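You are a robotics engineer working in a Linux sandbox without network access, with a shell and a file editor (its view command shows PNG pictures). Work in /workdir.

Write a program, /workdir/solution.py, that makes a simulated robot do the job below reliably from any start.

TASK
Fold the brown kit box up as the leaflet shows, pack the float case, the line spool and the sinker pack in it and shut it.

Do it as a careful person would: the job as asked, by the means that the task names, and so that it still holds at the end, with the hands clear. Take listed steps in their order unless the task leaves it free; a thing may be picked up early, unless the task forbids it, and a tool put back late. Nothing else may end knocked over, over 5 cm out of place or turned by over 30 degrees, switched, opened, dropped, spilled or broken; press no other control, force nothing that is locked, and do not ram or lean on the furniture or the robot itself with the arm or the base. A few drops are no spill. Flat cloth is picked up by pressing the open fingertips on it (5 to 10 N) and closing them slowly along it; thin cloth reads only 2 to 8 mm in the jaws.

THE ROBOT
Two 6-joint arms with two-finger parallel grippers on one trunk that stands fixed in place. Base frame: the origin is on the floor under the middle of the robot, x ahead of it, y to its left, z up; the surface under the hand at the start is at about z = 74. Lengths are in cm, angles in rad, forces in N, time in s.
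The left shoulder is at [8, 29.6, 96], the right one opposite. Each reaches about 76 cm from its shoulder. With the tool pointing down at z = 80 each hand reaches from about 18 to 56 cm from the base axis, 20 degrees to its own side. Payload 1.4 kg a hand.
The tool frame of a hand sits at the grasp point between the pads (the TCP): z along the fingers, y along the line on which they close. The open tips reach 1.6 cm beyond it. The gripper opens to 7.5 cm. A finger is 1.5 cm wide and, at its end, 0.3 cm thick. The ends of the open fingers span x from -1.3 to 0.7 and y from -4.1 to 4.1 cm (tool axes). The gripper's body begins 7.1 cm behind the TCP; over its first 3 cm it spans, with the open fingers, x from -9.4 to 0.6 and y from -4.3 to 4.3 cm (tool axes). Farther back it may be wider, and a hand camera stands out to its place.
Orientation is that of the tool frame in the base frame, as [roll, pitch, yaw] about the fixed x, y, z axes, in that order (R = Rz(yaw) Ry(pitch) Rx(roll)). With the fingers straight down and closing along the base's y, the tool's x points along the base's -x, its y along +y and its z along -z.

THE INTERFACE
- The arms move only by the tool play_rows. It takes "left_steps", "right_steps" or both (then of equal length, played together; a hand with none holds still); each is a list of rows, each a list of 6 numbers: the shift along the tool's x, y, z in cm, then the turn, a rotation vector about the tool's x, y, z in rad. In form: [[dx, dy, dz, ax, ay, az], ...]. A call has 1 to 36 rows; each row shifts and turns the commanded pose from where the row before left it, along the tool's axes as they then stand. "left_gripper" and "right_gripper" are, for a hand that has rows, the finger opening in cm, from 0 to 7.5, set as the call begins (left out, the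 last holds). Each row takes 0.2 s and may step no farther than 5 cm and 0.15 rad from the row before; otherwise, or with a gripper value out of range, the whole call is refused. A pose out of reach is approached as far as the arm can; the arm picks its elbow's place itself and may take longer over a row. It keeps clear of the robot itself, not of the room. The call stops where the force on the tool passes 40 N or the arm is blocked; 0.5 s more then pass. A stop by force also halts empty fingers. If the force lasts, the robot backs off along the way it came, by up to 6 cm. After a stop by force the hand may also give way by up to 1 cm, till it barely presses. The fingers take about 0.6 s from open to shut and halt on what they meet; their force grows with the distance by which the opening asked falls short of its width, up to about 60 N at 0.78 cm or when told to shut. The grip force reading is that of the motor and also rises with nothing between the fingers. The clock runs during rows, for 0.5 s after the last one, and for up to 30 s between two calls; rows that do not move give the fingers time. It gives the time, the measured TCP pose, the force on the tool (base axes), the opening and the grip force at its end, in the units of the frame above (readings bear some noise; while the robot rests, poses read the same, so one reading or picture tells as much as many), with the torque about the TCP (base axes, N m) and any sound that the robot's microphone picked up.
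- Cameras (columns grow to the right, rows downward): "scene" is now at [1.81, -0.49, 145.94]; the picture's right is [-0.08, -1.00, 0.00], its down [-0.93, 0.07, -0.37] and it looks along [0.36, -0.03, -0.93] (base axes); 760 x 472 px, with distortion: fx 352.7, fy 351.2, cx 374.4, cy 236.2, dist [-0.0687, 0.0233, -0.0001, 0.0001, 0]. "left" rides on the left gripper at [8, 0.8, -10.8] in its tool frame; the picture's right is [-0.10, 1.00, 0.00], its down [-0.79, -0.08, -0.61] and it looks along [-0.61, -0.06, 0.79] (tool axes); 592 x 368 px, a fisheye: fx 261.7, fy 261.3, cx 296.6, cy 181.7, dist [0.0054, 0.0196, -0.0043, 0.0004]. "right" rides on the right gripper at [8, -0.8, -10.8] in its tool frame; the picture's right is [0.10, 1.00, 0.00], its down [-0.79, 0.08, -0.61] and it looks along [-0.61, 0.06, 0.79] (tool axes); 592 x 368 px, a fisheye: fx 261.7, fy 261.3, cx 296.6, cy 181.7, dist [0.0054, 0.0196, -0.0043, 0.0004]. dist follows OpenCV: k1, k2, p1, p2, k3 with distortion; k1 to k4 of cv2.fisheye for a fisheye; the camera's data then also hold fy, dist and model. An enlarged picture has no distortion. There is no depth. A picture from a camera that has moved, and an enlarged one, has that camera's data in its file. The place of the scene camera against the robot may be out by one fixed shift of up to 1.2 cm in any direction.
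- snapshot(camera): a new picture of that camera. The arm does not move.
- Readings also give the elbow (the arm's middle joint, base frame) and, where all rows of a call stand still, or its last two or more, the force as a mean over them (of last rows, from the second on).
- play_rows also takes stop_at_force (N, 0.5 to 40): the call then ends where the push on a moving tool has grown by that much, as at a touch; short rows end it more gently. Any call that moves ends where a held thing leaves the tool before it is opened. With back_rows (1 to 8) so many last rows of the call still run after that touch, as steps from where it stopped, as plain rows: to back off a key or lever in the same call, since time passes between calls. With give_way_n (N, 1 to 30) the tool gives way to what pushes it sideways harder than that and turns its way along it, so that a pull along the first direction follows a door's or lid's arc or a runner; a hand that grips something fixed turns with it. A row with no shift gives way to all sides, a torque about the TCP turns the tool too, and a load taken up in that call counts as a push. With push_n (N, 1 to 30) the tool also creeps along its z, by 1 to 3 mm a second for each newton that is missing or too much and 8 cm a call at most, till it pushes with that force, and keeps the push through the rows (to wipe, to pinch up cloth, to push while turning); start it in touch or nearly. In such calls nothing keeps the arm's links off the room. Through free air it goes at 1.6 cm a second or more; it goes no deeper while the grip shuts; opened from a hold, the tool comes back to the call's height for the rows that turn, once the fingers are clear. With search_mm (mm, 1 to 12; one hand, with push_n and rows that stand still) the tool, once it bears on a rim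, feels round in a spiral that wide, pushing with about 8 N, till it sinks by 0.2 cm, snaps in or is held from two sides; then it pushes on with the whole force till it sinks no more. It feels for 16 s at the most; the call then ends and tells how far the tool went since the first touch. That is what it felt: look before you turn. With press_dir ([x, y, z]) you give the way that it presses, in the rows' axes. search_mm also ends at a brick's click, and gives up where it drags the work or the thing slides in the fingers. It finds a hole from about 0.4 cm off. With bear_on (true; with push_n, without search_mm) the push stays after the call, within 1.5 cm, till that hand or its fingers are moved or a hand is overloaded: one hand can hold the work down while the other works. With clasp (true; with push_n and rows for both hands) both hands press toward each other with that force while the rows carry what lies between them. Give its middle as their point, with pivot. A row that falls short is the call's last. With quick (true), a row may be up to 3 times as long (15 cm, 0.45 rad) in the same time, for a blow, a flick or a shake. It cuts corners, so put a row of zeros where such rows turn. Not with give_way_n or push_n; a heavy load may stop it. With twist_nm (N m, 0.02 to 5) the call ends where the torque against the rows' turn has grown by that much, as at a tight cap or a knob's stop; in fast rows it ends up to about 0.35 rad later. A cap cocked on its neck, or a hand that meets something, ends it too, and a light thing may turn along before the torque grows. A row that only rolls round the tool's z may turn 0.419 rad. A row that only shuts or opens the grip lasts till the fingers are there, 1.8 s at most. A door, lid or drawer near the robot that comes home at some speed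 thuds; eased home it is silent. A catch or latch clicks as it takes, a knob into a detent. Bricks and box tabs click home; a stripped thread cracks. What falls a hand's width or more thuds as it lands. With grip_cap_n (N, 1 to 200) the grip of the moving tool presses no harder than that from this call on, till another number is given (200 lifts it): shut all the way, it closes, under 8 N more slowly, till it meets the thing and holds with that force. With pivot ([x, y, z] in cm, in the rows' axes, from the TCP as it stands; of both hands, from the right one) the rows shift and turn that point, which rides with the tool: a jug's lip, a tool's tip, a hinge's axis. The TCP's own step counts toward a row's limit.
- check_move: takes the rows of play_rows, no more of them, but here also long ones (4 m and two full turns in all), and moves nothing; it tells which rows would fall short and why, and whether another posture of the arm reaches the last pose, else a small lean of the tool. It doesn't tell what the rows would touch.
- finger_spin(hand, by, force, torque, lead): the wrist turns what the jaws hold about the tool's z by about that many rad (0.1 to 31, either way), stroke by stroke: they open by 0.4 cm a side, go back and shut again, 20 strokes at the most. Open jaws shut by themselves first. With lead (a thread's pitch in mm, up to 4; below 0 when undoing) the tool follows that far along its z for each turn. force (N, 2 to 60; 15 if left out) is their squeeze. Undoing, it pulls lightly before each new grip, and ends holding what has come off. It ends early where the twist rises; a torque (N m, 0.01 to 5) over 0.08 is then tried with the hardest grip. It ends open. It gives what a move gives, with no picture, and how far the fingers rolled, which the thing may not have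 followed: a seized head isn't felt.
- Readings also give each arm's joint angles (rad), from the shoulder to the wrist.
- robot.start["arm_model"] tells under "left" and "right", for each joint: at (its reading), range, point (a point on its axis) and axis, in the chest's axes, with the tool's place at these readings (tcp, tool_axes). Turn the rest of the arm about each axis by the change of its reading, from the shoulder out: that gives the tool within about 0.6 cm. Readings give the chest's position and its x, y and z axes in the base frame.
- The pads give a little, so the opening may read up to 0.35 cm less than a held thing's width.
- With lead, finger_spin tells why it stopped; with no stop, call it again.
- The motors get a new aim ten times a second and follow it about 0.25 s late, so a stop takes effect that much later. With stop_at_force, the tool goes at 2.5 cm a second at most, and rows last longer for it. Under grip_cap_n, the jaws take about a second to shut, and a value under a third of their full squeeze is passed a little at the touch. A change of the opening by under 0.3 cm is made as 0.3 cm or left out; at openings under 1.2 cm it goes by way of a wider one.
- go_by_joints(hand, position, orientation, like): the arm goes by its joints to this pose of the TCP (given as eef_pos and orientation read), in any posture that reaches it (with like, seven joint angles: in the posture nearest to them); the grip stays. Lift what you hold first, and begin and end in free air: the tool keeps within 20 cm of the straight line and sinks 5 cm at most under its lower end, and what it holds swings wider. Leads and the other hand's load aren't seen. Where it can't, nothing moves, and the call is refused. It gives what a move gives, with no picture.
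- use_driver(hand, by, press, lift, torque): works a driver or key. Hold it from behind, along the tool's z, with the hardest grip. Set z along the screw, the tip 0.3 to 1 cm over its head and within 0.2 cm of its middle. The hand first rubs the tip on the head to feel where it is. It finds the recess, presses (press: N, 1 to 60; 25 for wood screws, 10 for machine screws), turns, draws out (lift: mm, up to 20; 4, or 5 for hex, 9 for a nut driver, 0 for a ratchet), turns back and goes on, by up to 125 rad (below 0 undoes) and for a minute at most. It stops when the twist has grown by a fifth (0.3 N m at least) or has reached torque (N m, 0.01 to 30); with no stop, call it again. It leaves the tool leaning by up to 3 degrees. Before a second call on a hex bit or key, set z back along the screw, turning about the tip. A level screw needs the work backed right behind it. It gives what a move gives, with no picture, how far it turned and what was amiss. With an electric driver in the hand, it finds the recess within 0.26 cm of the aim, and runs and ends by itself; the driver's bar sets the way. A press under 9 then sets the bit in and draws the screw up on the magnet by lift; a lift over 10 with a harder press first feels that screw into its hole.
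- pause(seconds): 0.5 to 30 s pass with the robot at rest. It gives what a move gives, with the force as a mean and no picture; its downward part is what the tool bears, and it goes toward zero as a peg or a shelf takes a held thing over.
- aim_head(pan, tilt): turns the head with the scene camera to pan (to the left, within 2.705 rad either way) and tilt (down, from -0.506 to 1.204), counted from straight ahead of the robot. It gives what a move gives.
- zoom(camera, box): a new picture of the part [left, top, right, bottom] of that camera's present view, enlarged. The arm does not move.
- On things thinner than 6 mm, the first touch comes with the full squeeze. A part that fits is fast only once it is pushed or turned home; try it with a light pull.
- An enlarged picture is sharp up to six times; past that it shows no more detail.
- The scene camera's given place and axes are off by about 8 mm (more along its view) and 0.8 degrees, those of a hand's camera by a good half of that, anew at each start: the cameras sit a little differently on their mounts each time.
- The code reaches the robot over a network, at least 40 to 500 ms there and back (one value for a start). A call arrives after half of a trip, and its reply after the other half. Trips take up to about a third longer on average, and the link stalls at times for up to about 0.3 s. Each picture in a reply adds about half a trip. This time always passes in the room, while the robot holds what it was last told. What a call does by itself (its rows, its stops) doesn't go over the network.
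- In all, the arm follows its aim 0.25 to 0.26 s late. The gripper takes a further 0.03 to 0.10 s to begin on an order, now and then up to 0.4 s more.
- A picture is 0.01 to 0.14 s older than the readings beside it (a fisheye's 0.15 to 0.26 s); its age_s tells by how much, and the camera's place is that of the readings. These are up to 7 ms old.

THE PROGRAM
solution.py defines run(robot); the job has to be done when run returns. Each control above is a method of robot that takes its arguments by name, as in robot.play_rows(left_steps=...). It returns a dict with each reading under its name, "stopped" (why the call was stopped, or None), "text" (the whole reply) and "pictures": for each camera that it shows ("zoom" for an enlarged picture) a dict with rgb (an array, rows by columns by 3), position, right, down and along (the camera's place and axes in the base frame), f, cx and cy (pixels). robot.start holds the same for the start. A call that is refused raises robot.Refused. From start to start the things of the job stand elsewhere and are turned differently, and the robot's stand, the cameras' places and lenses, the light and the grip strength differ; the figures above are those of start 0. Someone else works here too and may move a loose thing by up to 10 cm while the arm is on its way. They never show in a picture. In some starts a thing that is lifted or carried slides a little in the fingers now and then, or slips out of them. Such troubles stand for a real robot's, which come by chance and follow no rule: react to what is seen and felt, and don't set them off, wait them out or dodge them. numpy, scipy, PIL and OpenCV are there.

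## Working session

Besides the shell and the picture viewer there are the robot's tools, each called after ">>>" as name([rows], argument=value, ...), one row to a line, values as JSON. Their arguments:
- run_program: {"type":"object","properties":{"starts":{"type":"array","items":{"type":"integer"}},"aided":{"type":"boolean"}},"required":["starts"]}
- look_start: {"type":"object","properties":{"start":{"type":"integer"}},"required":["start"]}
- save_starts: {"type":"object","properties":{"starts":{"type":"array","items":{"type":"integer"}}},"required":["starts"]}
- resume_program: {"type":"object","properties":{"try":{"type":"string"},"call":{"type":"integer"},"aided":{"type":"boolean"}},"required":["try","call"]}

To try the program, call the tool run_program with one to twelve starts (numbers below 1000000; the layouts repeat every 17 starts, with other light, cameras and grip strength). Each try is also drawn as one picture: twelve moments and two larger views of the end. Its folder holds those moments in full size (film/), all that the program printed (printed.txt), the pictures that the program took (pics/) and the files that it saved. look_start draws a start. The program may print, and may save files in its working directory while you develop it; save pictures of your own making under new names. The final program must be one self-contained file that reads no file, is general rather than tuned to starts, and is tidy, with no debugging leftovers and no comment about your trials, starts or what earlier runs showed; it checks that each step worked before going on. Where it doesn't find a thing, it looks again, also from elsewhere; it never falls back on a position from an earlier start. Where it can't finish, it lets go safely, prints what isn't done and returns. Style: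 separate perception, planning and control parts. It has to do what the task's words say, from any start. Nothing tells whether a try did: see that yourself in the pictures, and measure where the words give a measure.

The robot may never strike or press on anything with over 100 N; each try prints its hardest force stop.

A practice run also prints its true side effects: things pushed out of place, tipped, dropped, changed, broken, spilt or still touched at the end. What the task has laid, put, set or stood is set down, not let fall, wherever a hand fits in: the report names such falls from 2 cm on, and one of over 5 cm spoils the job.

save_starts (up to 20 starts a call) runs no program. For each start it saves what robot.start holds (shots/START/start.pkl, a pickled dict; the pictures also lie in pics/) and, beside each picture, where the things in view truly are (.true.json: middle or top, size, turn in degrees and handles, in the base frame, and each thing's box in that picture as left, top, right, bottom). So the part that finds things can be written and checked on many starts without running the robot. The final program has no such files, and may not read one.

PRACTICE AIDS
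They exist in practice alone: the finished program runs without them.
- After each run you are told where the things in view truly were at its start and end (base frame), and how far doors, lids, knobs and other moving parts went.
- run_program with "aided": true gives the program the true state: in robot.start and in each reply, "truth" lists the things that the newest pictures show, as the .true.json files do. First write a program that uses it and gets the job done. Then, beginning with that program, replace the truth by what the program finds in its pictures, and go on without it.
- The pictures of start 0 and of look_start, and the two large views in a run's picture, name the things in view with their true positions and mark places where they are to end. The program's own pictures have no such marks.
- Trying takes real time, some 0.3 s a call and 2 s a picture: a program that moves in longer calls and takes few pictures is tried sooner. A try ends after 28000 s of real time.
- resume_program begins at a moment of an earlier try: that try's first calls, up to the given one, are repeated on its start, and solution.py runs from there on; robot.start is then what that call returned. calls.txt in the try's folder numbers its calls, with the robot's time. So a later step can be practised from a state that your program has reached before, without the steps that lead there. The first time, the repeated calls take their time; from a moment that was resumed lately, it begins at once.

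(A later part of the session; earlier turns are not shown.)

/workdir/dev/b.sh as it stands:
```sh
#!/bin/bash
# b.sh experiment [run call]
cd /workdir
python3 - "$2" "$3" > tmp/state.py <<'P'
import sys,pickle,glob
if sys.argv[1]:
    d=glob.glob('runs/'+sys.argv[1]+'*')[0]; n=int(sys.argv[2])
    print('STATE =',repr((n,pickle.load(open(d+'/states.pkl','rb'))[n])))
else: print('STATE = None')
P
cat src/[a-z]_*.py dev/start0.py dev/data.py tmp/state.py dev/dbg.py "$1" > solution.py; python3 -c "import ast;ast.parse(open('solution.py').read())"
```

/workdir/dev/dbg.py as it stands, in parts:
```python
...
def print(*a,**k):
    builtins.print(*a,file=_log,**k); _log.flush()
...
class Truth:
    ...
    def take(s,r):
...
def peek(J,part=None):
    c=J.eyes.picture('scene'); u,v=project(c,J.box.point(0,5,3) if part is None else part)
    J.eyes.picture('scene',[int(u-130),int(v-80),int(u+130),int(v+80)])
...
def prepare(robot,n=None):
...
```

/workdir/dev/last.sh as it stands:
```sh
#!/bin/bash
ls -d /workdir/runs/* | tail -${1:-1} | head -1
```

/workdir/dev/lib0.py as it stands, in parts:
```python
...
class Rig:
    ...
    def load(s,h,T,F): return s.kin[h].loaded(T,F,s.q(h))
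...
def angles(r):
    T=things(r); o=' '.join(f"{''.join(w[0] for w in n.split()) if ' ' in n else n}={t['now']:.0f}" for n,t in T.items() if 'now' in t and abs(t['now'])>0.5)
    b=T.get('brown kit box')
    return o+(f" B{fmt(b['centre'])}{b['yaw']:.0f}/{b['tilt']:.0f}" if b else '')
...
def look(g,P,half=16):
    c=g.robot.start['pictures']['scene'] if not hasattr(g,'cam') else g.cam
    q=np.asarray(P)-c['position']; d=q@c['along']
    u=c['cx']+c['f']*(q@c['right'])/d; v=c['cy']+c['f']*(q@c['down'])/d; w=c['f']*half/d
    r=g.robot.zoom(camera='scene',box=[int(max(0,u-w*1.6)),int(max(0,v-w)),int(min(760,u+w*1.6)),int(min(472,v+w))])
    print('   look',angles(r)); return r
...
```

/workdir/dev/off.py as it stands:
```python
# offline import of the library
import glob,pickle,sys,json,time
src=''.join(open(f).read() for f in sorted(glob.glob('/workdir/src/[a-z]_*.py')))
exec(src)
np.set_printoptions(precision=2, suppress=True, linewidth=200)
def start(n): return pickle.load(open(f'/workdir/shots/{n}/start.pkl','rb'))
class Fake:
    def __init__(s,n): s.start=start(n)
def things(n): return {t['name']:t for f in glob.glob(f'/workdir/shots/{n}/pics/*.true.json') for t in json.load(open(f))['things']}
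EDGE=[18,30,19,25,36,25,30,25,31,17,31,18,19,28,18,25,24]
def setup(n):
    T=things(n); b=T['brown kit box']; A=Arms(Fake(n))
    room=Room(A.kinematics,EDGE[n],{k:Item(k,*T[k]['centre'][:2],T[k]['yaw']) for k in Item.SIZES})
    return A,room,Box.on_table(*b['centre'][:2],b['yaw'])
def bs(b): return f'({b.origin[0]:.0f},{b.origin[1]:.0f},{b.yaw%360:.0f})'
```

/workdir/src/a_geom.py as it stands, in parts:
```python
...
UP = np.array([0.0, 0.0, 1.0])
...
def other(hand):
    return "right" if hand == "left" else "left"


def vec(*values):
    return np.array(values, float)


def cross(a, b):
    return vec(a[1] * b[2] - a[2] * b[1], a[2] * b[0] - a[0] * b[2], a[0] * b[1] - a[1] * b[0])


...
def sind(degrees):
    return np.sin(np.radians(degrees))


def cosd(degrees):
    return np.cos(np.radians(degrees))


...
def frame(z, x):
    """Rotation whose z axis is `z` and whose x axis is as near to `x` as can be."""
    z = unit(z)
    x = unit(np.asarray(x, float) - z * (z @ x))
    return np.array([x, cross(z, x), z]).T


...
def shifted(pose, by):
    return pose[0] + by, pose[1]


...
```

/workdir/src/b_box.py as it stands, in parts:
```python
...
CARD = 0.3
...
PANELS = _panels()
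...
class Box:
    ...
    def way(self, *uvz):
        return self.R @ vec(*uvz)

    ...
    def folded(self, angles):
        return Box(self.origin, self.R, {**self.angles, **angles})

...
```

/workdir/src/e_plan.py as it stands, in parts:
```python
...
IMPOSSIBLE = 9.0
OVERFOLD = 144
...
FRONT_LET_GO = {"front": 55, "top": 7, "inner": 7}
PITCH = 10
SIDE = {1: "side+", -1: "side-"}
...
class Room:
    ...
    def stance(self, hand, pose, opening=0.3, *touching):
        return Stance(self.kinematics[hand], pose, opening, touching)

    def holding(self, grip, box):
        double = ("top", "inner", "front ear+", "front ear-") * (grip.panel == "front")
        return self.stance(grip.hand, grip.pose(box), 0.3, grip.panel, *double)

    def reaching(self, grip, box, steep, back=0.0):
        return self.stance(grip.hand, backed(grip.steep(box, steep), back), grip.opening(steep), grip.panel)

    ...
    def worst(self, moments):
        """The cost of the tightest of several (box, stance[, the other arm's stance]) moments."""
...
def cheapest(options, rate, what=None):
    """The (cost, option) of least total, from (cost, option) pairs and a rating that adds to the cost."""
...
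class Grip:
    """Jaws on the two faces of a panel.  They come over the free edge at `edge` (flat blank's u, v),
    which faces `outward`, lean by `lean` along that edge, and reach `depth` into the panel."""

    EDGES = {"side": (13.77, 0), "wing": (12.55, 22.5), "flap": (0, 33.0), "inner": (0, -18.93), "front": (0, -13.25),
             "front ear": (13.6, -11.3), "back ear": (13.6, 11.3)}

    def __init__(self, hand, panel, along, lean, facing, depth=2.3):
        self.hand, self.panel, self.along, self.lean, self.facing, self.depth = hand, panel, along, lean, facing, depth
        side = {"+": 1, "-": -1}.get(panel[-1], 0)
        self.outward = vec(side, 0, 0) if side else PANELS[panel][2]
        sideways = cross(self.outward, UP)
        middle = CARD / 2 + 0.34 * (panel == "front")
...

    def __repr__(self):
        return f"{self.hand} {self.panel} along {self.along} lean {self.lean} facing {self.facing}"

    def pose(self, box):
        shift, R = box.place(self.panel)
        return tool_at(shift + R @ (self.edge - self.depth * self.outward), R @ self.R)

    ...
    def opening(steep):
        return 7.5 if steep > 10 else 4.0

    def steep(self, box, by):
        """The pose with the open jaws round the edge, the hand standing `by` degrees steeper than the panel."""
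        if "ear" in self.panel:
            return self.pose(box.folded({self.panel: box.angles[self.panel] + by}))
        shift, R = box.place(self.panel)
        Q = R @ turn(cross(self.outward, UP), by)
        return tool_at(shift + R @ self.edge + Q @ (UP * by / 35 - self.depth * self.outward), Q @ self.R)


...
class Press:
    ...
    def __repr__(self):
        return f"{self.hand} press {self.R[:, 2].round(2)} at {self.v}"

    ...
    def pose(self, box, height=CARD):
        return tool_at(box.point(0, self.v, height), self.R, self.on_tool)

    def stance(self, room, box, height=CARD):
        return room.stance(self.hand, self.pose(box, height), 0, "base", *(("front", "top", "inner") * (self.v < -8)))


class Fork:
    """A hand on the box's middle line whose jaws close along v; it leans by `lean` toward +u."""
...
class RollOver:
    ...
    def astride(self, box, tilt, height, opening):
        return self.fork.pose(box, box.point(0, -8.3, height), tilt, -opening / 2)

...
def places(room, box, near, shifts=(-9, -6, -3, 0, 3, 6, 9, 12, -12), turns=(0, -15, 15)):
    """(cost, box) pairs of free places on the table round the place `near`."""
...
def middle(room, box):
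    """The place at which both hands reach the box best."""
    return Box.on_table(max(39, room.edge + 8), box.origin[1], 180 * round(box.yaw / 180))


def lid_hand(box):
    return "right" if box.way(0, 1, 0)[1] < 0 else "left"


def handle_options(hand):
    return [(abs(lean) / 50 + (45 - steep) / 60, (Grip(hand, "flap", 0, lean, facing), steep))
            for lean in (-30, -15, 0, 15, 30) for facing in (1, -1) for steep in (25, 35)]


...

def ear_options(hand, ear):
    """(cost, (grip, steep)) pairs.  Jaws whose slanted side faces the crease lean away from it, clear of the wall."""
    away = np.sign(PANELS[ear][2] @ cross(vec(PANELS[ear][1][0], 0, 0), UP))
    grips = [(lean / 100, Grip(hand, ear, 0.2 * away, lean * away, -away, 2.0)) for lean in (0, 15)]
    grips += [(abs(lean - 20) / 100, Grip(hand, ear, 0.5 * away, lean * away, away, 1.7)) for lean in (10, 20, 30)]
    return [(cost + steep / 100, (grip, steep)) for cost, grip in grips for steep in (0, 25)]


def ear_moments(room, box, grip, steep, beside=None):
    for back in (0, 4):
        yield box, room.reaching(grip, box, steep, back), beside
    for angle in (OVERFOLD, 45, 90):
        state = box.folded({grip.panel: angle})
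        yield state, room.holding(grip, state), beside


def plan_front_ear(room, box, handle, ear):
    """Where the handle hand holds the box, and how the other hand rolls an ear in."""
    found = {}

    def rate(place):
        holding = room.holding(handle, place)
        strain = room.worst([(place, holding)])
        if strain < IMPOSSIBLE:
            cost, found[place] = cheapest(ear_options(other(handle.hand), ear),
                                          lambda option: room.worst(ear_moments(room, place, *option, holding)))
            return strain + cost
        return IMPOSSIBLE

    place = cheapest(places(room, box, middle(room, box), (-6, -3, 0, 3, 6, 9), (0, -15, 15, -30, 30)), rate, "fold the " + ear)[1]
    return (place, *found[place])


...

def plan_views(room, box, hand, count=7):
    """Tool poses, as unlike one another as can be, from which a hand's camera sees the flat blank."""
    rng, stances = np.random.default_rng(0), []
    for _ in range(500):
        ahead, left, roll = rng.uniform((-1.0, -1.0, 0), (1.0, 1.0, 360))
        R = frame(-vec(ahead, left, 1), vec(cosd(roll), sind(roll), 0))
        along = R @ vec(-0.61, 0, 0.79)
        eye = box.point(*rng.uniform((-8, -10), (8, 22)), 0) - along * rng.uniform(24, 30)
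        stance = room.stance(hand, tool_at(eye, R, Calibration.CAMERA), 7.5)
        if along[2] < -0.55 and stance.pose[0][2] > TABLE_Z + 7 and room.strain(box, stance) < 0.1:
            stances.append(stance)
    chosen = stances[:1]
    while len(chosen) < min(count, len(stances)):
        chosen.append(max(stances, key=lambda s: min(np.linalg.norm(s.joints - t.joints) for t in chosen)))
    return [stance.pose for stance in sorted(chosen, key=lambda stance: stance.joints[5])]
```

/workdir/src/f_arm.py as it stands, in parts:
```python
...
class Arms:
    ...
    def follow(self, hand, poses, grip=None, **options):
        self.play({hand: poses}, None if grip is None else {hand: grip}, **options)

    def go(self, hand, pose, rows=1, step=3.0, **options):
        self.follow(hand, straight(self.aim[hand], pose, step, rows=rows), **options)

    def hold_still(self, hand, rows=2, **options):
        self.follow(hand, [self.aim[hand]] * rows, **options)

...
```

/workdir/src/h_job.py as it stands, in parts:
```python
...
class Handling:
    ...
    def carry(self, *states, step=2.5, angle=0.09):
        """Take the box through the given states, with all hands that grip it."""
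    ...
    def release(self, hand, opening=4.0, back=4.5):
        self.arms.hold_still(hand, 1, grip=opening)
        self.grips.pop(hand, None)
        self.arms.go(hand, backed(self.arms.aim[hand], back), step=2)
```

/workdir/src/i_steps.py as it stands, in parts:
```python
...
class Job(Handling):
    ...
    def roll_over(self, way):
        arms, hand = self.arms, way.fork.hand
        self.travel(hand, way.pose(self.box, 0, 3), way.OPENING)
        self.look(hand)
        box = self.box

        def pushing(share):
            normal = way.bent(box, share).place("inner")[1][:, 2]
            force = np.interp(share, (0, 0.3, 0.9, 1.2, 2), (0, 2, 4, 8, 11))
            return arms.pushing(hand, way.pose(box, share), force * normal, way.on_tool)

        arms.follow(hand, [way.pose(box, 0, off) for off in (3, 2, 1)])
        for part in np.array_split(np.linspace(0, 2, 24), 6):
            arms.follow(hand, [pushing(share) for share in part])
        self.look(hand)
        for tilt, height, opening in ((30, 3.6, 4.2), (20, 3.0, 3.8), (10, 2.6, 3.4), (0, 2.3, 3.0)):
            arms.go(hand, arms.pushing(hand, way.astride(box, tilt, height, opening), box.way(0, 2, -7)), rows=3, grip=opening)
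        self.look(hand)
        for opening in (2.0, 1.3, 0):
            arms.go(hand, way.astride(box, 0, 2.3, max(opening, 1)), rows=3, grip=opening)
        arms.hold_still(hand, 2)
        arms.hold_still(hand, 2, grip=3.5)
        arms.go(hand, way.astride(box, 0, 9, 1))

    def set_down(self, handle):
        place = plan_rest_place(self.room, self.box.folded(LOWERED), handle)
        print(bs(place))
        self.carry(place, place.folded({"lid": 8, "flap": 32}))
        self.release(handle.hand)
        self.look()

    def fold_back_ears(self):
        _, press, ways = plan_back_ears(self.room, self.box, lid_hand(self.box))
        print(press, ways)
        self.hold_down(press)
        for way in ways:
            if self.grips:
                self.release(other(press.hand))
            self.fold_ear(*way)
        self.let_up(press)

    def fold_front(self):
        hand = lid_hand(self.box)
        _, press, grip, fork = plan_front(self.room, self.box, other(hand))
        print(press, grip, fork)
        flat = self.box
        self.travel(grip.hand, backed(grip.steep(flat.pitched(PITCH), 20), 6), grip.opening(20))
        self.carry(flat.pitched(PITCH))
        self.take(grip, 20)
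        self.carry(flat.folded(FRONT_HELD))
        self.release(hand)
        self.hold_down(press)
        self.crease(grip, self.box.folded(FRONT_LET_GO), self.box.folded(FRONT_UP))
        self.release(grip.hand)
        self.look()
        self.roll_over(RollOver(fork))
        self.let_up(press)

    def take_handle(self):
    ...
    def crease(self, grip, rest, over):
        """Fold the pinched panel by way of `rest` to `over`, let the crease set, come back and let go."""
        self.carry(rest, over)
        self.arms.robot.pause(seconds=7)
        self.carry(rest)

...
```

View /workdir/start0/pics/000_scene.png

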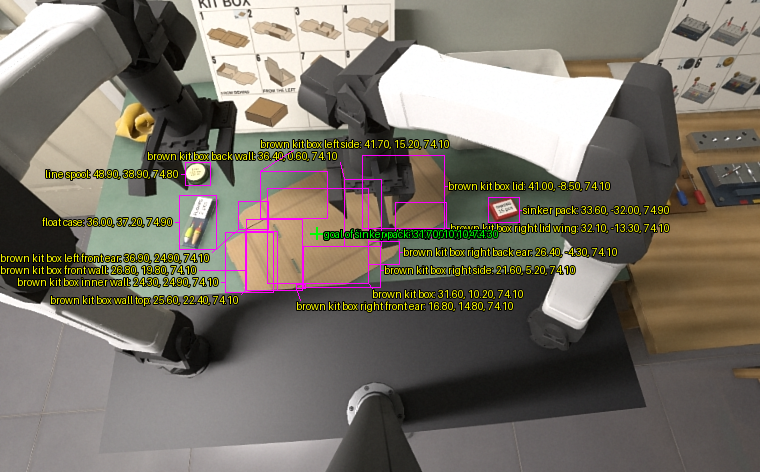

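View /workdir/runs/044_start3/film/11_381s.png

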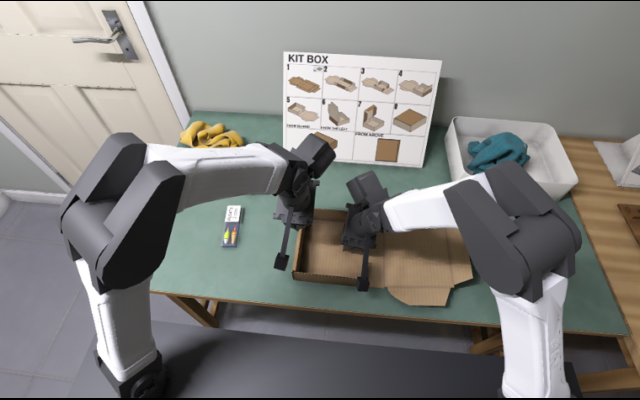

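```bash
cd /workdir; ls tmp | head -50; ls pics | head; python3 - <<'E'
import json,glob
for f in glob.glob('shots/3/pics/*scene.true.json'):
    d=json.load(open(f))
    print(d.keys())
    for t in d['things']:
        print({k:v for k,v in t.items() if k!='box'})
E
```

```text
a.png
b.png
log.txt
m0.png
m1.png
m2.png
o1
o2
state.py
dict_keys(['time_s', 'things'])
{'name': 'brown kit box', 'centre': [42.4, -0.3, 74.1], 'size': [17.3, 16.3, 0.3], 'yaw': 169.0, 'tilt': 0, 'foot_top_z': [74.0, 74.3]}
{'name': 'float case', 'centre': [44.1, 27.2, 74.9], 'size': [12.5, 4.2, 1.8], 'yaw': 6.0, 'tilt': 0, 'foot_top_z': [74.0, 75.8]}
{'name': 'brown kit box inside', 'top': [42.4, -0.4, 74.3], 'size': [14.6, 12.6], 'yaw': 169.0}
{'name': 'line spool', 'centre': [57.7, 24.4, 74.8], 'size': [5.4, 5.4, 1.7], 'yaw': -103.0, 'tilt': 0, 'foot_top_z': [74.0, 75.7]}
{'name': 'sinker pack', 'centre': [47.7, -41.4, 74.9], 'size': [5.8, 4.4, 1.8], 'yaw': -96.0, 'tilt': 0, 'foot_top_z': [74.0, 75.8]}
{'name': 'brown kit box right back ear', 'centre': [29.3, -8.5, 74.1], 'handles': [[29.3, -10.7, 74.1]], 'moves': 'turns', 'axis': [-0.98, 0.2, 0.0], 'pivot': [29.8, -5.7, 74.1], 'now': 0.0, 'shut_open': [90.0, 0.0]}
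{'name': 'brown kit box back wall', 'centre': [40.3, -10.8, 74.1], 'moves': 'turns', 'axis': [-0.98, 0.2, 0.0], 'pivot': [40.8, -8.3, 74.1], 'now': -0.0, 'shut_open': [90.0, 0.0]}
{'name': 'brown kit box right lid wing', 'centre': [28.2, -19.1, 74.1], 'handles': [[26.5, -19.9, 74.1]], 'moves': 'turns', 'axis': [0.2, 0.98, 0.0], 'pivot': [30.2, -19.2, 74.1], 'now': 0.0, 'shut_open': [90.0, 0.0]}
{'name': 'brown kit box right side', 'centre': [31.4, 2.0, 74.1], 'moves': 'turns', 'axis': [0.2, 0.98, 0.0], 'pivot': [33.9, 1.5, 74.1], 'now': 0.0, 'shut_open': [90.0, 0.0]}
{'name': 'brown kit box lid', 'centre': [38.2, -20.8, 74.1], 'moves': 'turns', 'axis': [-0.98, 0.2, 0.0], 'pivot': [39.8, -13.3, 74.1], 'now': 0.0, 'shut_open': [90.0, 0.0]}
{'name': 'brown kit box left back ear', 'centre': [51.3, -13.0, 74.1], 'handles': [[49.8, -14.9, 74.1]], 'moves': 'turns', 'axis': [-0.98, 0.2, 0.0], 'pivot': [51.9, -10.2, 74.1], 'now': 0.0, 'shut_open': [90.0, 0.0]}
{'name': 'brown kit box left lid wing', 'centre': [48.1, -23.1, 74.1], 'handles': [[49.4, -24.6, 74.1]], 'moves': 'turns', 'axis': [-0.2, -0.98, 0.0], 'pivot': [46.3, -22.4, 74.1], 'now': 0.0, 'shut_open': [90.0, 0.0]}
{'name': 'brown kit box lid flap', 'centre': [36.3, -30.3, 74.1], 'handles': [[36.0, -31.7, 74.1]], 'moves': 'turns', 'axis': [-0.98, 0.2, 0.0], 'pivot': [36.7, -28.3, 74.1], 'now': 0.0, 'shut_open': [90.0, 0.0]}
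{'name': 'brown kit box left side', 'centre': [53.4, -2.5, 74.1], 'moves': 'turns', 'axis': [-0.2, -0.98, 0.0], 'pivot': [50.9, -2.0, 74.1], 'now': 0.0, 'shut_open': [90.0, 0.0]}
{'name': 'brown kit box right front ear', 'centre': [33.6, 12.5, 74.1], 'handles': [[34.4, 14.6, 74.1]], 'moves': 'turns', 'axis': [0.98, -0.2, 0.0], 'pivot': [32.9, 9.6, 74.1], 'now': -0.0, 'shut_open': [90.0, 0.0]}
{'name': 'brown kit box front wall', 'centre': [44.5, 10.2, 74.1], 'moves': 'turns', 'axis': [0.98, -0.2, 0.0], 'pivot': [44.0, 7.7, 74.1], 'now': -0.0, 'shut_open': [90.0, 0.0]}
```

```bash
cd /workdir; python3 - <<'E'
import re
p='src/e_plan.py'; s=open(p).read()
old=s[s.index('    EDGES = {"side": (13.77, 0)'):s.index('    def __repr__(self):\n        return f"{self.hand} {self.panel}')]
new='''    EDGES = {"side": (13.77, 0, 1, 0), "front ear": (13.6, -11.3, 1, 0), "back ear": (13.6, 11.3, 1, 0),
             "wing": (10.7, 27.05, 0, 1), "flap": (0, 33.0, 0, 1), "inner": (0, -18.93, 0, -1), "front": (0, -13.25, 0, -1)}

    def __init__(self, hand, panel, along, lean, facing, depth=2.3):
        self.hand, self.panel, self.along, self.lean, self.facing, self.depth = hand, panel, along, lean, facing, depth
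        u, v, *outward = vec(*self.EDGES[panel.rstrip("+-")]) * np.tile((-1 if panel[-1] == "-" else 1, 1), 2)
        self.outward = vec(*outward, 0)
        self.sideways = cross(self.outward, UP)
        self.edge = vec(u, v, CARD / 2 + 0.34 * (panel == "front")) + along * self.sideways
        self.R = frame(-self.outward * cosd(lean) - self.sideways * sind(lean), self.sideways * facing)

'''
s=s.replace(old,new)
s=s.replace('''        if "ear" in self.panel:
            return self.pose''','''        if self.sideways @ PANELS[self.panel][2]:
            return self.pose''')
s=s.replace('''        double = ("top", "inner", "front ear+", "front ear-") * (grip.panel == "front")
        return self.stance(grip.hand, grip.pose(box), 0.3, grip.panel, *double)''','''        also = {"front": ("top", "inner", "front ear+", "front ear-"), "wing": ("flap",)}.get(grip.panel.rstrip("+-"), ())
        return self.stance(grip.hand, grip.pose(box), 0.3, grip.panel, *also)''')
s=s.replace('''    away = np.sign(PANELS[ear][2] @ cross(vec(PANELS[ear][1][0], 0, 0), UP))
''','''    away = PANELS[ear][2] @ Grip(hand, ear, 0, 0, 1).sideways
''')
s=s.replace('''    for angle in (OVERFOLD, 45, 90):
        state = box.folded({grip.panel: angle})''','''    for angle in (overfold(grip.panel), 45, 90):
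        state = box.folded({grip.panel: angle})''')
s=s.replace('''def ear_options(hand, ear):''','''def overfold(panel):
    return 152 if "wing" in panel else OVERFOLD


def ear_options(hand, ear):''')
s=s.replace('''(-6, -3, 0, 3, 6, 9), (0, -15, 15, -30, 30)), rate, "fold the " + ear)[1]''','''(-6, -3, 0, 3, 6, 9), (0, -15, 15, -30, 30, -45, 45)), rate, "fold the " + ear)[1]''')
s=s.replace('''def plan_views(''','''def plan_flap_grip(room, box, handle, postures, what):
    """Where the handle hand holds the box, and how the other hand takes the flap and leads it through some postures."""
    found = {}

    def moments(place, grip, steep, holding):
        for posture in postures:
            yield place.folded(posture), room.holding(grip, place.folded(posture)), holding
        for back in (4, 0):
            yield place, room.reaching(grip, place, steep, back), holding

    def rate(place):
        holding = room.holding(handle, place)
        strain = room.worst([(place, holding)])
        if strain < IMPOSSIBLE:
            options = handle_options(other(handle.hand), (0, 20) if box.angles["back"] > 20 else (25, 35))
            cost, found[place] = cheapest(options, lambda option: room.worst(moments(place, *option, holding)))
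            return strain + cost
        return IMPOSSIBLE

    place = cheapest(places(room, box, middle(room, box), (-6, -3, 0, 3, 6, 9), (0, -15, 15, -30, 30)), rate, what)[1]
    return (place, *found[place])


def plan_views(''')
s=s.replace('''def handle_options(hand):
    return [(abs(lean) / 50 + (45 - steep) / 60, (Grip(hand, "flap", 0, lean, facing), steep))
            for lean in (-30, -15, 0, 15, 30) for facing in (1, -1) for steep in (25, 35)]''','''def handle_options(hand, steeps=(25, 35)):
    return [(abs(lean) / 50 + abs(steep - 35 * (min(steeps) > 0)) / 60, (Grip(hand, "flap", 0, lean, facing), steep))
            for lean in (-30, -15, 0, 15, 30) for facing in (1, -1) for steep in steeps]''')
s=s.replace('''PITCH = 10''','''BACK_UP = {"back": 92, "lid": 0, "flap": -10}         # the lid's postures while the back wall and the flap are folded
BACK_LET_GO = {"back": 53, "lid": 4, "flap": 0}
FLAP_OVER = {"back": 30, "lid": 0, "flap": 118}
FLAP_LET_GO = {"back": 50, "lid": 4, "flap": 68}
PITCH = 10''')
open(p,'w').write(s)

p='src/i_steps.py'; s=open(p).read()
old=s[s.index('        for opening in (2.0, 1.3, 0):'):s.index('    def set_down')]
new='''        for opening in (2.0, 1.3, 0):
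            arms.go(hand, way.astride(box, 0, 2.3, max(opening, 1)), rows=3, grip=opening)
        return self.seat_tabs(way.fork)

    def seat_tabs(self, fork):
        """Work the pinched inner wall up to the front wall, and push it down till its tabs click."""
        arms, hand = self.arms, fork.hand
        arms.hold_still(hand, 1, grip=0)
        for _ in range(5):
            if arms.opening(hand) < 1.1:
                break
            arms.hold_still(hand, 1, grip=2.4)
            arms.hold_still(hand, 1, grip=0)
        arms.hold_still(hand, 1, grip=0, grip_cap_n=10)
        here = arms.pose(hand)
        for force in (10, 15, 20, 25):
            arms.go(hand, arms.pushing(hand, shifted(here, -force / 50 * UP), -force * UP), rows=2)
            if "click" in arms.reply["text"]:
                break
        arms.go(hand, arms.pose(hand), rows=2)
        return self.hold_front(fork)

    def hold_front(self, fork):
        arms, hand = self.arms, fork.hand
        self.box = self.box.folded({"front": 90, "top": 83, "inner": 97})
        grip = Grip(hand, "front", 0, -fork.lean, -fork.facing, 3.0)
        arms.hold_still(hand, 1, grip=2.4, grip_cap_n=200)
        arms.go(hand, grip.pose(self.box), rows=3)
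        arms.hold_still(hand, 1, grip=0)
        self.grips[hand] = grip
        return grip

    def fold_with_flap(self, handle, over, rest, what):
        place, grip, steep = plan_flap_grip(self.room, self.box, handle, (over, rest), what)
        print(bs(place), grip, steep)
        self.carry(place)
        self.take(grip, steep)
        self.crease(grip, self.box.folded(rest), self.box.folded(over))
        self.release(grip.hand)
        self.look()

    def fold_wing(self, handle, wing):
        place, grip, steep = plan_front_ear(self.room, self.box, handle, wing)
        print(bs(place), grip, steep)
        self.carry(place)
        self.take(grip, steep)
        self.crease(grip, self.box.folded({wing: 89}), self.box.folded({wing: overfold(wing)}))
        self.release(grip.hand)
        self.look()

'''
s=s.replace(old,new)
open(p,'w').write(s)
E
cat > dev/t19.py <<'E'
exec(open('/workdir/dev/off.py').read())
DONE={'side+':89,'side-':89,'front ear+':90,'front ear-':90,'back ear+':85,'back ear-':85,'front':90,'top':82,'inner':97,'lid':14,'flap':15}
for n in map(int,sys.argv[1:]):
    A,room,box=setup(n); box=middle(room,box).folded(DONE); hand=other(lid_hand(box))
    for lean,facing in ((-20,-1),(0,-1),(0,1),(20,1)):
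        handle=Grip(hand,'front',0,lean,facing,3.0); t=time.time(); out=[]
        for f in (lambda:plan_flap_grip(room,box,handle,(BACK_UP,BACK_LET_GO),'back'),lambda:plan_front_ear(room,box.folded(BACK_LET_GO),handle,'wing+'),
                  lambda:plan_front_ear(room,box.folded({**BACK_LET_GO,'wing+':88}),handle,'wing-'),lambda:plan_flap_grip(room,box.folded({**BACK_LET_GO,'wing+':88,'wing-':88}),handle,(FLAP_OVER,FLAP_LET_GO),'flap')):
            try: p,g,s=f(); out.append(f'{bs(p)} l{g.lean:.0f} f{g.facing:.0f} s{s}')
            except Trouble as e: out.append('--')
        print(n,lean,facing,*out,f'{time.time()-t:.0f}s',sep=' | ')
E
python3 dev/t19.py 3 15
```

```text
3 | -20 | -1 | (39,-0,165) l0 f1 s35 | (42,-0,150) l0 f-1 s0 | (39,-0,150) l-0 f1 s0 | (39,-0,180) l15 f1 s0 | 6s
3 | 0 | -1 | (39,-0,165) l0 f1 s35 | (42,-0,150) l0 f-1 s0 | (39,-0,150) l-0 f1 s0 | (39,-0,180) l15 f1 s0 | 5s
3 | 0 | 1 | (36,3,210) l15 f1 s35 | (33,-6,210) l10 f1 s0 | -- | (33,6,210) l15 f1 s0 | 2s
3 | 20 | 1 | (33,-3,210) l15 f1 s35 | (33,-6,210) l10 f1 s0 | -- | (33,-3,210) l30 f1 s0 | 2s
15 | -20 | -1 | (33,1,330) l-15 f-1 s35 | -- | -- | (33,1,330) l-30 f-1 s0 | 1s
15 | 0 | -1 | (33,-5,330) l-15 f-1 s35 | -- | -- | (33,-5,330) l-15 f-1 s0 | 2s
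15 | 0 | 1 | (33,-2,0) l0 f-1 s35 | (39,-8,15) l0 f-1 s0 | (39,-8,15) l-0 f1 s0 | (39,-8,345) l-15 f-1 s0 | 6s
15 | 20 | 1 | (33,-2,0) l0 f-1 s35 | (39,-8,15) l0 f-1 s0 | (39,-8,15) l-0 f1 s0 | (39,-8,345) l-15 f-1 s0 | 6s
```

```bash
cd /workdir; cat > dev/x9.py <<'E'
def job(robot):
    J=prepare(robot,3); A=J.arms
    A.go('left',A.pose('left'),rows=2)
    J.look()
    g=J.hold_front(Fork('left',20,1))
    here=A.pose('right')
    A.follow('right',[shifted(here,h*UP) for h in (0.3,2,5)])
    J.look()
    J.fold_with_flap(g,BACK_UP,BACK_LET_GO,'back')
    for w in ('wing+','wing-'): J.fold_wing(g,w)
    J.fold_with_flap(g,FLAP_OVER,FLAP_LET_GO,'flap')
    peek(J)
E
dev/b.sh dev/x9.py 044 174
```

```text
(no output)
```

>>> resume_program(try="044_start3", call=174, aided=true)

```text
start 3: the program ran to its end; ended at 484 s after 54 calls; force stops 0; side effects: kit box front is still touched; kit box inner is still touched; picture: runs/045_start3/film.png
truly, at the start (base frame, cm): brown kit box middle [42.4, -0.3, 74.1], turned 169.0 degrees; float case middle [44.1, 27.2, 74.9], turned 6.0 degrees; brown kit box inside top [42.4, -0.4, 74.3], turned 169.0 degrees; line spool middle [57.7, 24.4, 74.8], turned -103.0 degrees; sinker pack middle [47.7, -41.4, 74.9], turned -96.0 degrees; brown kit box right back ear middle [29.3, -8.5, 74.1], turned to 0.0 degrees (shut 90.0, open 0.0); brown kit box back wall middle [40.3, -10.8, 74.1], turned to -0.0 degrees (shut 90.0, open 0.0); brown kit box right lid wing middle [28.2, -19.1, 74.1], turned to 0.0 degrees (shut 90.0, open 0.0); brown kit box right side middle [31.4, 2.0, 74.1], turned to 0.0 degrees (shut 90.0, open 0.0); brown kit box lid middle [38.2, -20.8, 74.1], turned to 0.0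 degrees (shut 90.0, open 0.0); brown kit box left back ear middle [51.3, -13.0, 74.1], turned to 0.0 degrees (shut 90.0, open 0.0); brown kit box left lid wing middle [48.1, -23.1, 74.1], turned to 0.0 degrees (shut 90.0, open 0.0); brown kit box lid flap middle [36.3, -30.3, 74.1], turned to 0.0 degrees (shut 90.0, open 0.0); brown kit box left side middle [53.4, -2.5, 74.1], turned to 0.0 degrees (shut 90.0, open 0.0); brown kit box right front ear middle [33.6, 12.5, 74.1], turned to -0.0 degrees (shut 90.0, open 0.0); brown kit box front wall middle [44.5, 10.2, 74.1], turned to -0.0 degrees (shut 90.0, open 0.0)
truly, at the end (base frame, cm): brown kit box middle [32.7, -7.6, 74.4], turned 180.0 degrees; float case middle [44.1, 27.2, 74.9], turned 6.0 degrees; brown kit box inside top [32.7, -7.8, 74.5], turned 180.0 degrees; line spool middle [57.7, 24.4, 74.8], turned -103.0 degrees; sinker pack middle [47.7, -41.4, 74.9], turned -96.0 degrees; brown kit box wall top middle [32.8, 0.3, 79.4], turned to 78.1 degrees (shut 90.0, open 0.0); brown kit box inner wall middle [32.8, 0.0, 77.0], turned to 102.3 degrees (shut 90.0, open 0.0); brown kit box front wall middle [32.8, 0.6, 76.8], turned to 89.7 degrees (shut 90.0, open 0.0); brown kit box right front ear middle [27.0, 0.3, 76.9], turned to 89.6 degrees (shut 90.0, open 0.0); brown kit box right side middle [24.1, -7.5, 77.0], turned to 88.9 degrees (shut 90.0, open 0.0); brown kit box left side middle [41.5, -7.6, 76.9], turned to 88.8 degrees (shut 90.0, open 0.0); brown kit box lid flap middle [32.7, -31.8, 87.0], turned to 51.6 degrees (shut 90.0, open 0.0); brown kit box right back ear middle [26.9, -15.7, 77.2], turned to 83.7 degrees (shut 90.0, open 0.0); brown kit box lid middle [32.7, -26.4, 79.7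], turned to 43.7 degrees (shut 90.0, open 0.0); brown kit box left lid wing middle [41.1, -25.4, 81.3], turned to 85.6 degrees (shut 90.0, open 0.0); brown kit box left back ear middle [38.7, -16.3, 77.1], turned to 72.4 degrees (shut 90.0, open 0.0)
truly, parts that move: brown kit box right back ear turns from 90 (shut) to 0 (open) degrees: 0 at the start, 0 to 83.8 on the way, 83.7 at the end; brown kit box back wall turns from 90 (shut) to 0 (open) degrees: -0 at the start, -3.2 to 5.6 on the way, -3.1 at the end; brown kit box right lid wing turns from 90 (shut) to 0 (open) degrees: 0 at the start, 0 to 131.8 on the way, 77.4 at the end; brown kit box right side turns from 90 (shut) to 0 (open) degrees: 0 at the start, 0 to 88.9 on the way, 88.9 at the end; brown kit box lid turns from 90 (shut) to 0 (open) degrees: 0 at the start, 0 to 89.1 on the way, 43.7 at the end; brown kit box left back ear turns from 90 (shut) to 0 (open) degrees: 0 at the start, 0 to 85.6 on the way, 72.4 at the end; brown kit box left lid wing turns from 90 (shut) to 0 (open) degrees: 0 at the start, -0.8 to 144.9 on the way, 85.6 at the end; brown kit box lid flap turns from 90 (shut) to 0 (open) degrees: 0 at the start, -28.7 to 102.7 on the way, 51.6 at the end
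```

```bash
cd /workdir; D=$(dev/last.sh); grep -v ^CAL $D/log.txt | cut -c1-170
```

```text
#175 366s l[0.0 -7.9 1.6] F[2 -0 1] w0.9/9 F=90 T=81 I=100 L=14 fl=15 s+=89 w+=1 fe+=90 be+=84 s-=89 fe-=90 be-=86 B[40.0 0.9]180
#177 367s l[0.1 -7.8 1.6] F[1 -0 0] w2.4/0 
#178 368s l[0.1 -7.7 2.5] F[0 1 0] w2.4/0 
#179 369s l[0.1 -7.9 2.5] F[0 0 -1] w0.9/56 
#180 371s r[-0.6 3.1 5.4] F[-0 0 0] w0.0/43  B[40.0 0.9]179
(39,1,165) right flap along 0 lean 0 facing 1 35
#182 372s l[0.1 -8.1 2.5] F[-2 1 0] w0.9/56  B[39.0 0.6]165
#183 375s r[0.1 31.0 8.3] F[-1 -0 -1] w7.4/0 be-=69 B[39.0 0.5]165
#185 377s r[0.1 29.8 4.4] F[-0 -1 0] w7.4/0 
#186 378s r[0.1 28.8 6.0] F[0 -1 -0] w0.2/56 L=18 fl=45 B[39.1 0.5]165
#187 379s r[0.1 28.8 6.0] F[-1 -1 -1] w0.2/56 
#188 382s l[0.1 -8.0 2.5] F[0 2 -3] w0.9/56 r[0.4 10.8 17.7] F[-2 -4 7] w0.2/56 F=90 T=83 I=98 L=89 fl=-18 B[39.2 -1.5]166/9
#190 392s l[0.1 -7.9 2.5] F[1 -0 -1] w0.9/56 r[0.0 20.8 15.8] F[1 0 0] w0.2/56 T=80 I=100 L=58 fl=-11 B[39.4 -0.9]165/5
#191 393s r[0.4 20.7 16.8] F[1 -0 0] w4.0/0 fl=-2 B[39.7 -0.6]165/3
#192 394s r[0.6 22.9 21.2] F[-0 1 1] w4.0/0 F=90 L=43 be-=72 B[39.8 -0.4]165/2
(39,-3,195) right wing+ along 0.5 lean 10.0 facing 1.0 0
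#194 398s l[0.2 -7.9 2.6] F[-0 1 0] w0.9/56  B[39.1 -3.5]195
#195 400s r[11.8 24.9 11.1] F[-1 1 -1] w4.0/0 
#197 402s r[11.1 22.1 8.4] F[-0 -0 -0] w4.0/0 
#198 404s r[11.1 22.2 8.2] F[0 -1 0] w0.2/56 
#199 405s r[11.1 22.2 8.2] F[-1 -0 -1] w0.2/55 
#200 412s l[0.2 -7.8 2.6] F[4 1 -2] w0.9/56 r[7.0 22.4 8.0] F[-5 -1 1] w0.5/56 L=33 fl=-29 w+=130 B[38.9 -3.0]192/1
#202 423s l[0.1 -7.8 2.5] F[-0 2 -3] w0.9/56 r[8.4 22.2 8.6] F[-0 -2 3] w0.3/56 F=90 B=6 L=26 fl=-13 w+=91 B[39.4 -3.0]196/1
#203 424s r[9.3 20.8 9.7] F[0 -1 -0] w4.0/0 T=79 I=101 B=-0 L=32 fl=-7 w+=78 B[39.5 -3.0]197/1
#204 425s r[9.8 22.9 13.6] F[-1 2 -0] w4.0/0 
(42,-0,150) right wing- along -0.2 lean -0.0 facing 1.0 0
#206 429s l[0.1 -8.1 2.4] F[-2 -1 0] w0.9/56  B[42.0 -0.5]151/1
#207 433s r[-10.1 26.1 8.6] F[-0 -0 0] w4.0/0 
#209 435s r[-11.0 22.9 6.7] F[-1 -0 0] w4.0/0 
#210 436s r[-11.0 23.2 6.3] F[0 0 -1] w0.2/56 L=34 B[42.0 -0.4]151/1
#211 437s r[-11.0 23.2 6.3] F[1 -0 -0] w0.2/56 
#212 444s l[0.2 -7.8 2.5] F[-1 -0 0] w0.9/56 r[-6.3 22.3 7.5] F[3 2 -2] w0.2/57 fl=-19 w-=145 B[42.1 -0.8]149
#214 455s l[0.2 -7.8 2.6] F[-0 1 0] w0.9/56 r[-8.7 21.7 8.7] F[-1 -1 1] w0.2/56 fl=-1 w-=88 B[42.1 -0.6]150
#215 456s r[-8.5 21.6 8.9] F[-1 -0 0] w4.0/0 w-=86 B[42.1 -0.6]150/1
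#216 457s r[-8.5 25.2 11.6] F[-1 -0 0] w4.0/0 
(33,-7,180) right flap along 0 lean 0 facing 1 35
#218 460s l[0.2 -7.8 2.7] F[1 -2 -1] w0.9/56  B[32.9 -6.9]179
#219 464s r[-0.4 29.0 13.1] F[-0 0 0] w7.5/0  B[32.8 -6.9]179
#221 466s r[0.1 27.7 9.6] F[-1 -0 -0] w7.5/0  B[32.9 -6.9]180
#222 467s r[0.1 26.3 10.9] F[-1 0 -1] w0.2/56 L=38 fl=28 B[32.8 -7.0]179
#223 468s r[0.1 26.3 10.9] F[-1 -0 -1] w0.2/56 
#224 472s l[0.2 -7.8 2.6] F[-0 -0 1] w0.9/56 r[0.0 23.3 11.3] F[-2 -1 0] w0.2/55 B=-3 L=48 fl=102 B[32.8 -7.6]180/1
#226 482s l[0.2 -7.8 2.6] F[0 1 -1] w0.9/56 r[0.0 18.6 16.6] F[-2 1 2] w0.2/56 L=58 fl=50 B[32.8 -7.9]180/3
#227 483s r[0.1 18.4 17.5] F[0 1 0] w4.0/0 T=78 I=102 L=44 fl=52 B[32.7 -7.6]180/1
#228 484s r[-0.0 16.6 21.3] F[0 -1 1] w4.0/0 
   !! 228 right hand out of reach, approached as far as the arm can: row 3 (row 3: joint 4 at its end (1 is at the shoulder); short by 0.4 cm and 0.0 rad) [0.47 0.39 0.00
File "solution.py", line 1157, in release
File "solution.py", line 1068, in go
File "solution.py", line 1065, in follow
File "solution.py", line 1452, in play
File "solution.py", line 1062, in play
<run_path>.Stopped: right hand out of reach

END 228 F=90 T=78 I=102 B=-3 L=44 fl=52 s+=89 w+=77 fe+=90 be+=84 s-=89 w-=86 fe-=90 be-=72 B[32.7 -7.6]180/1
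```

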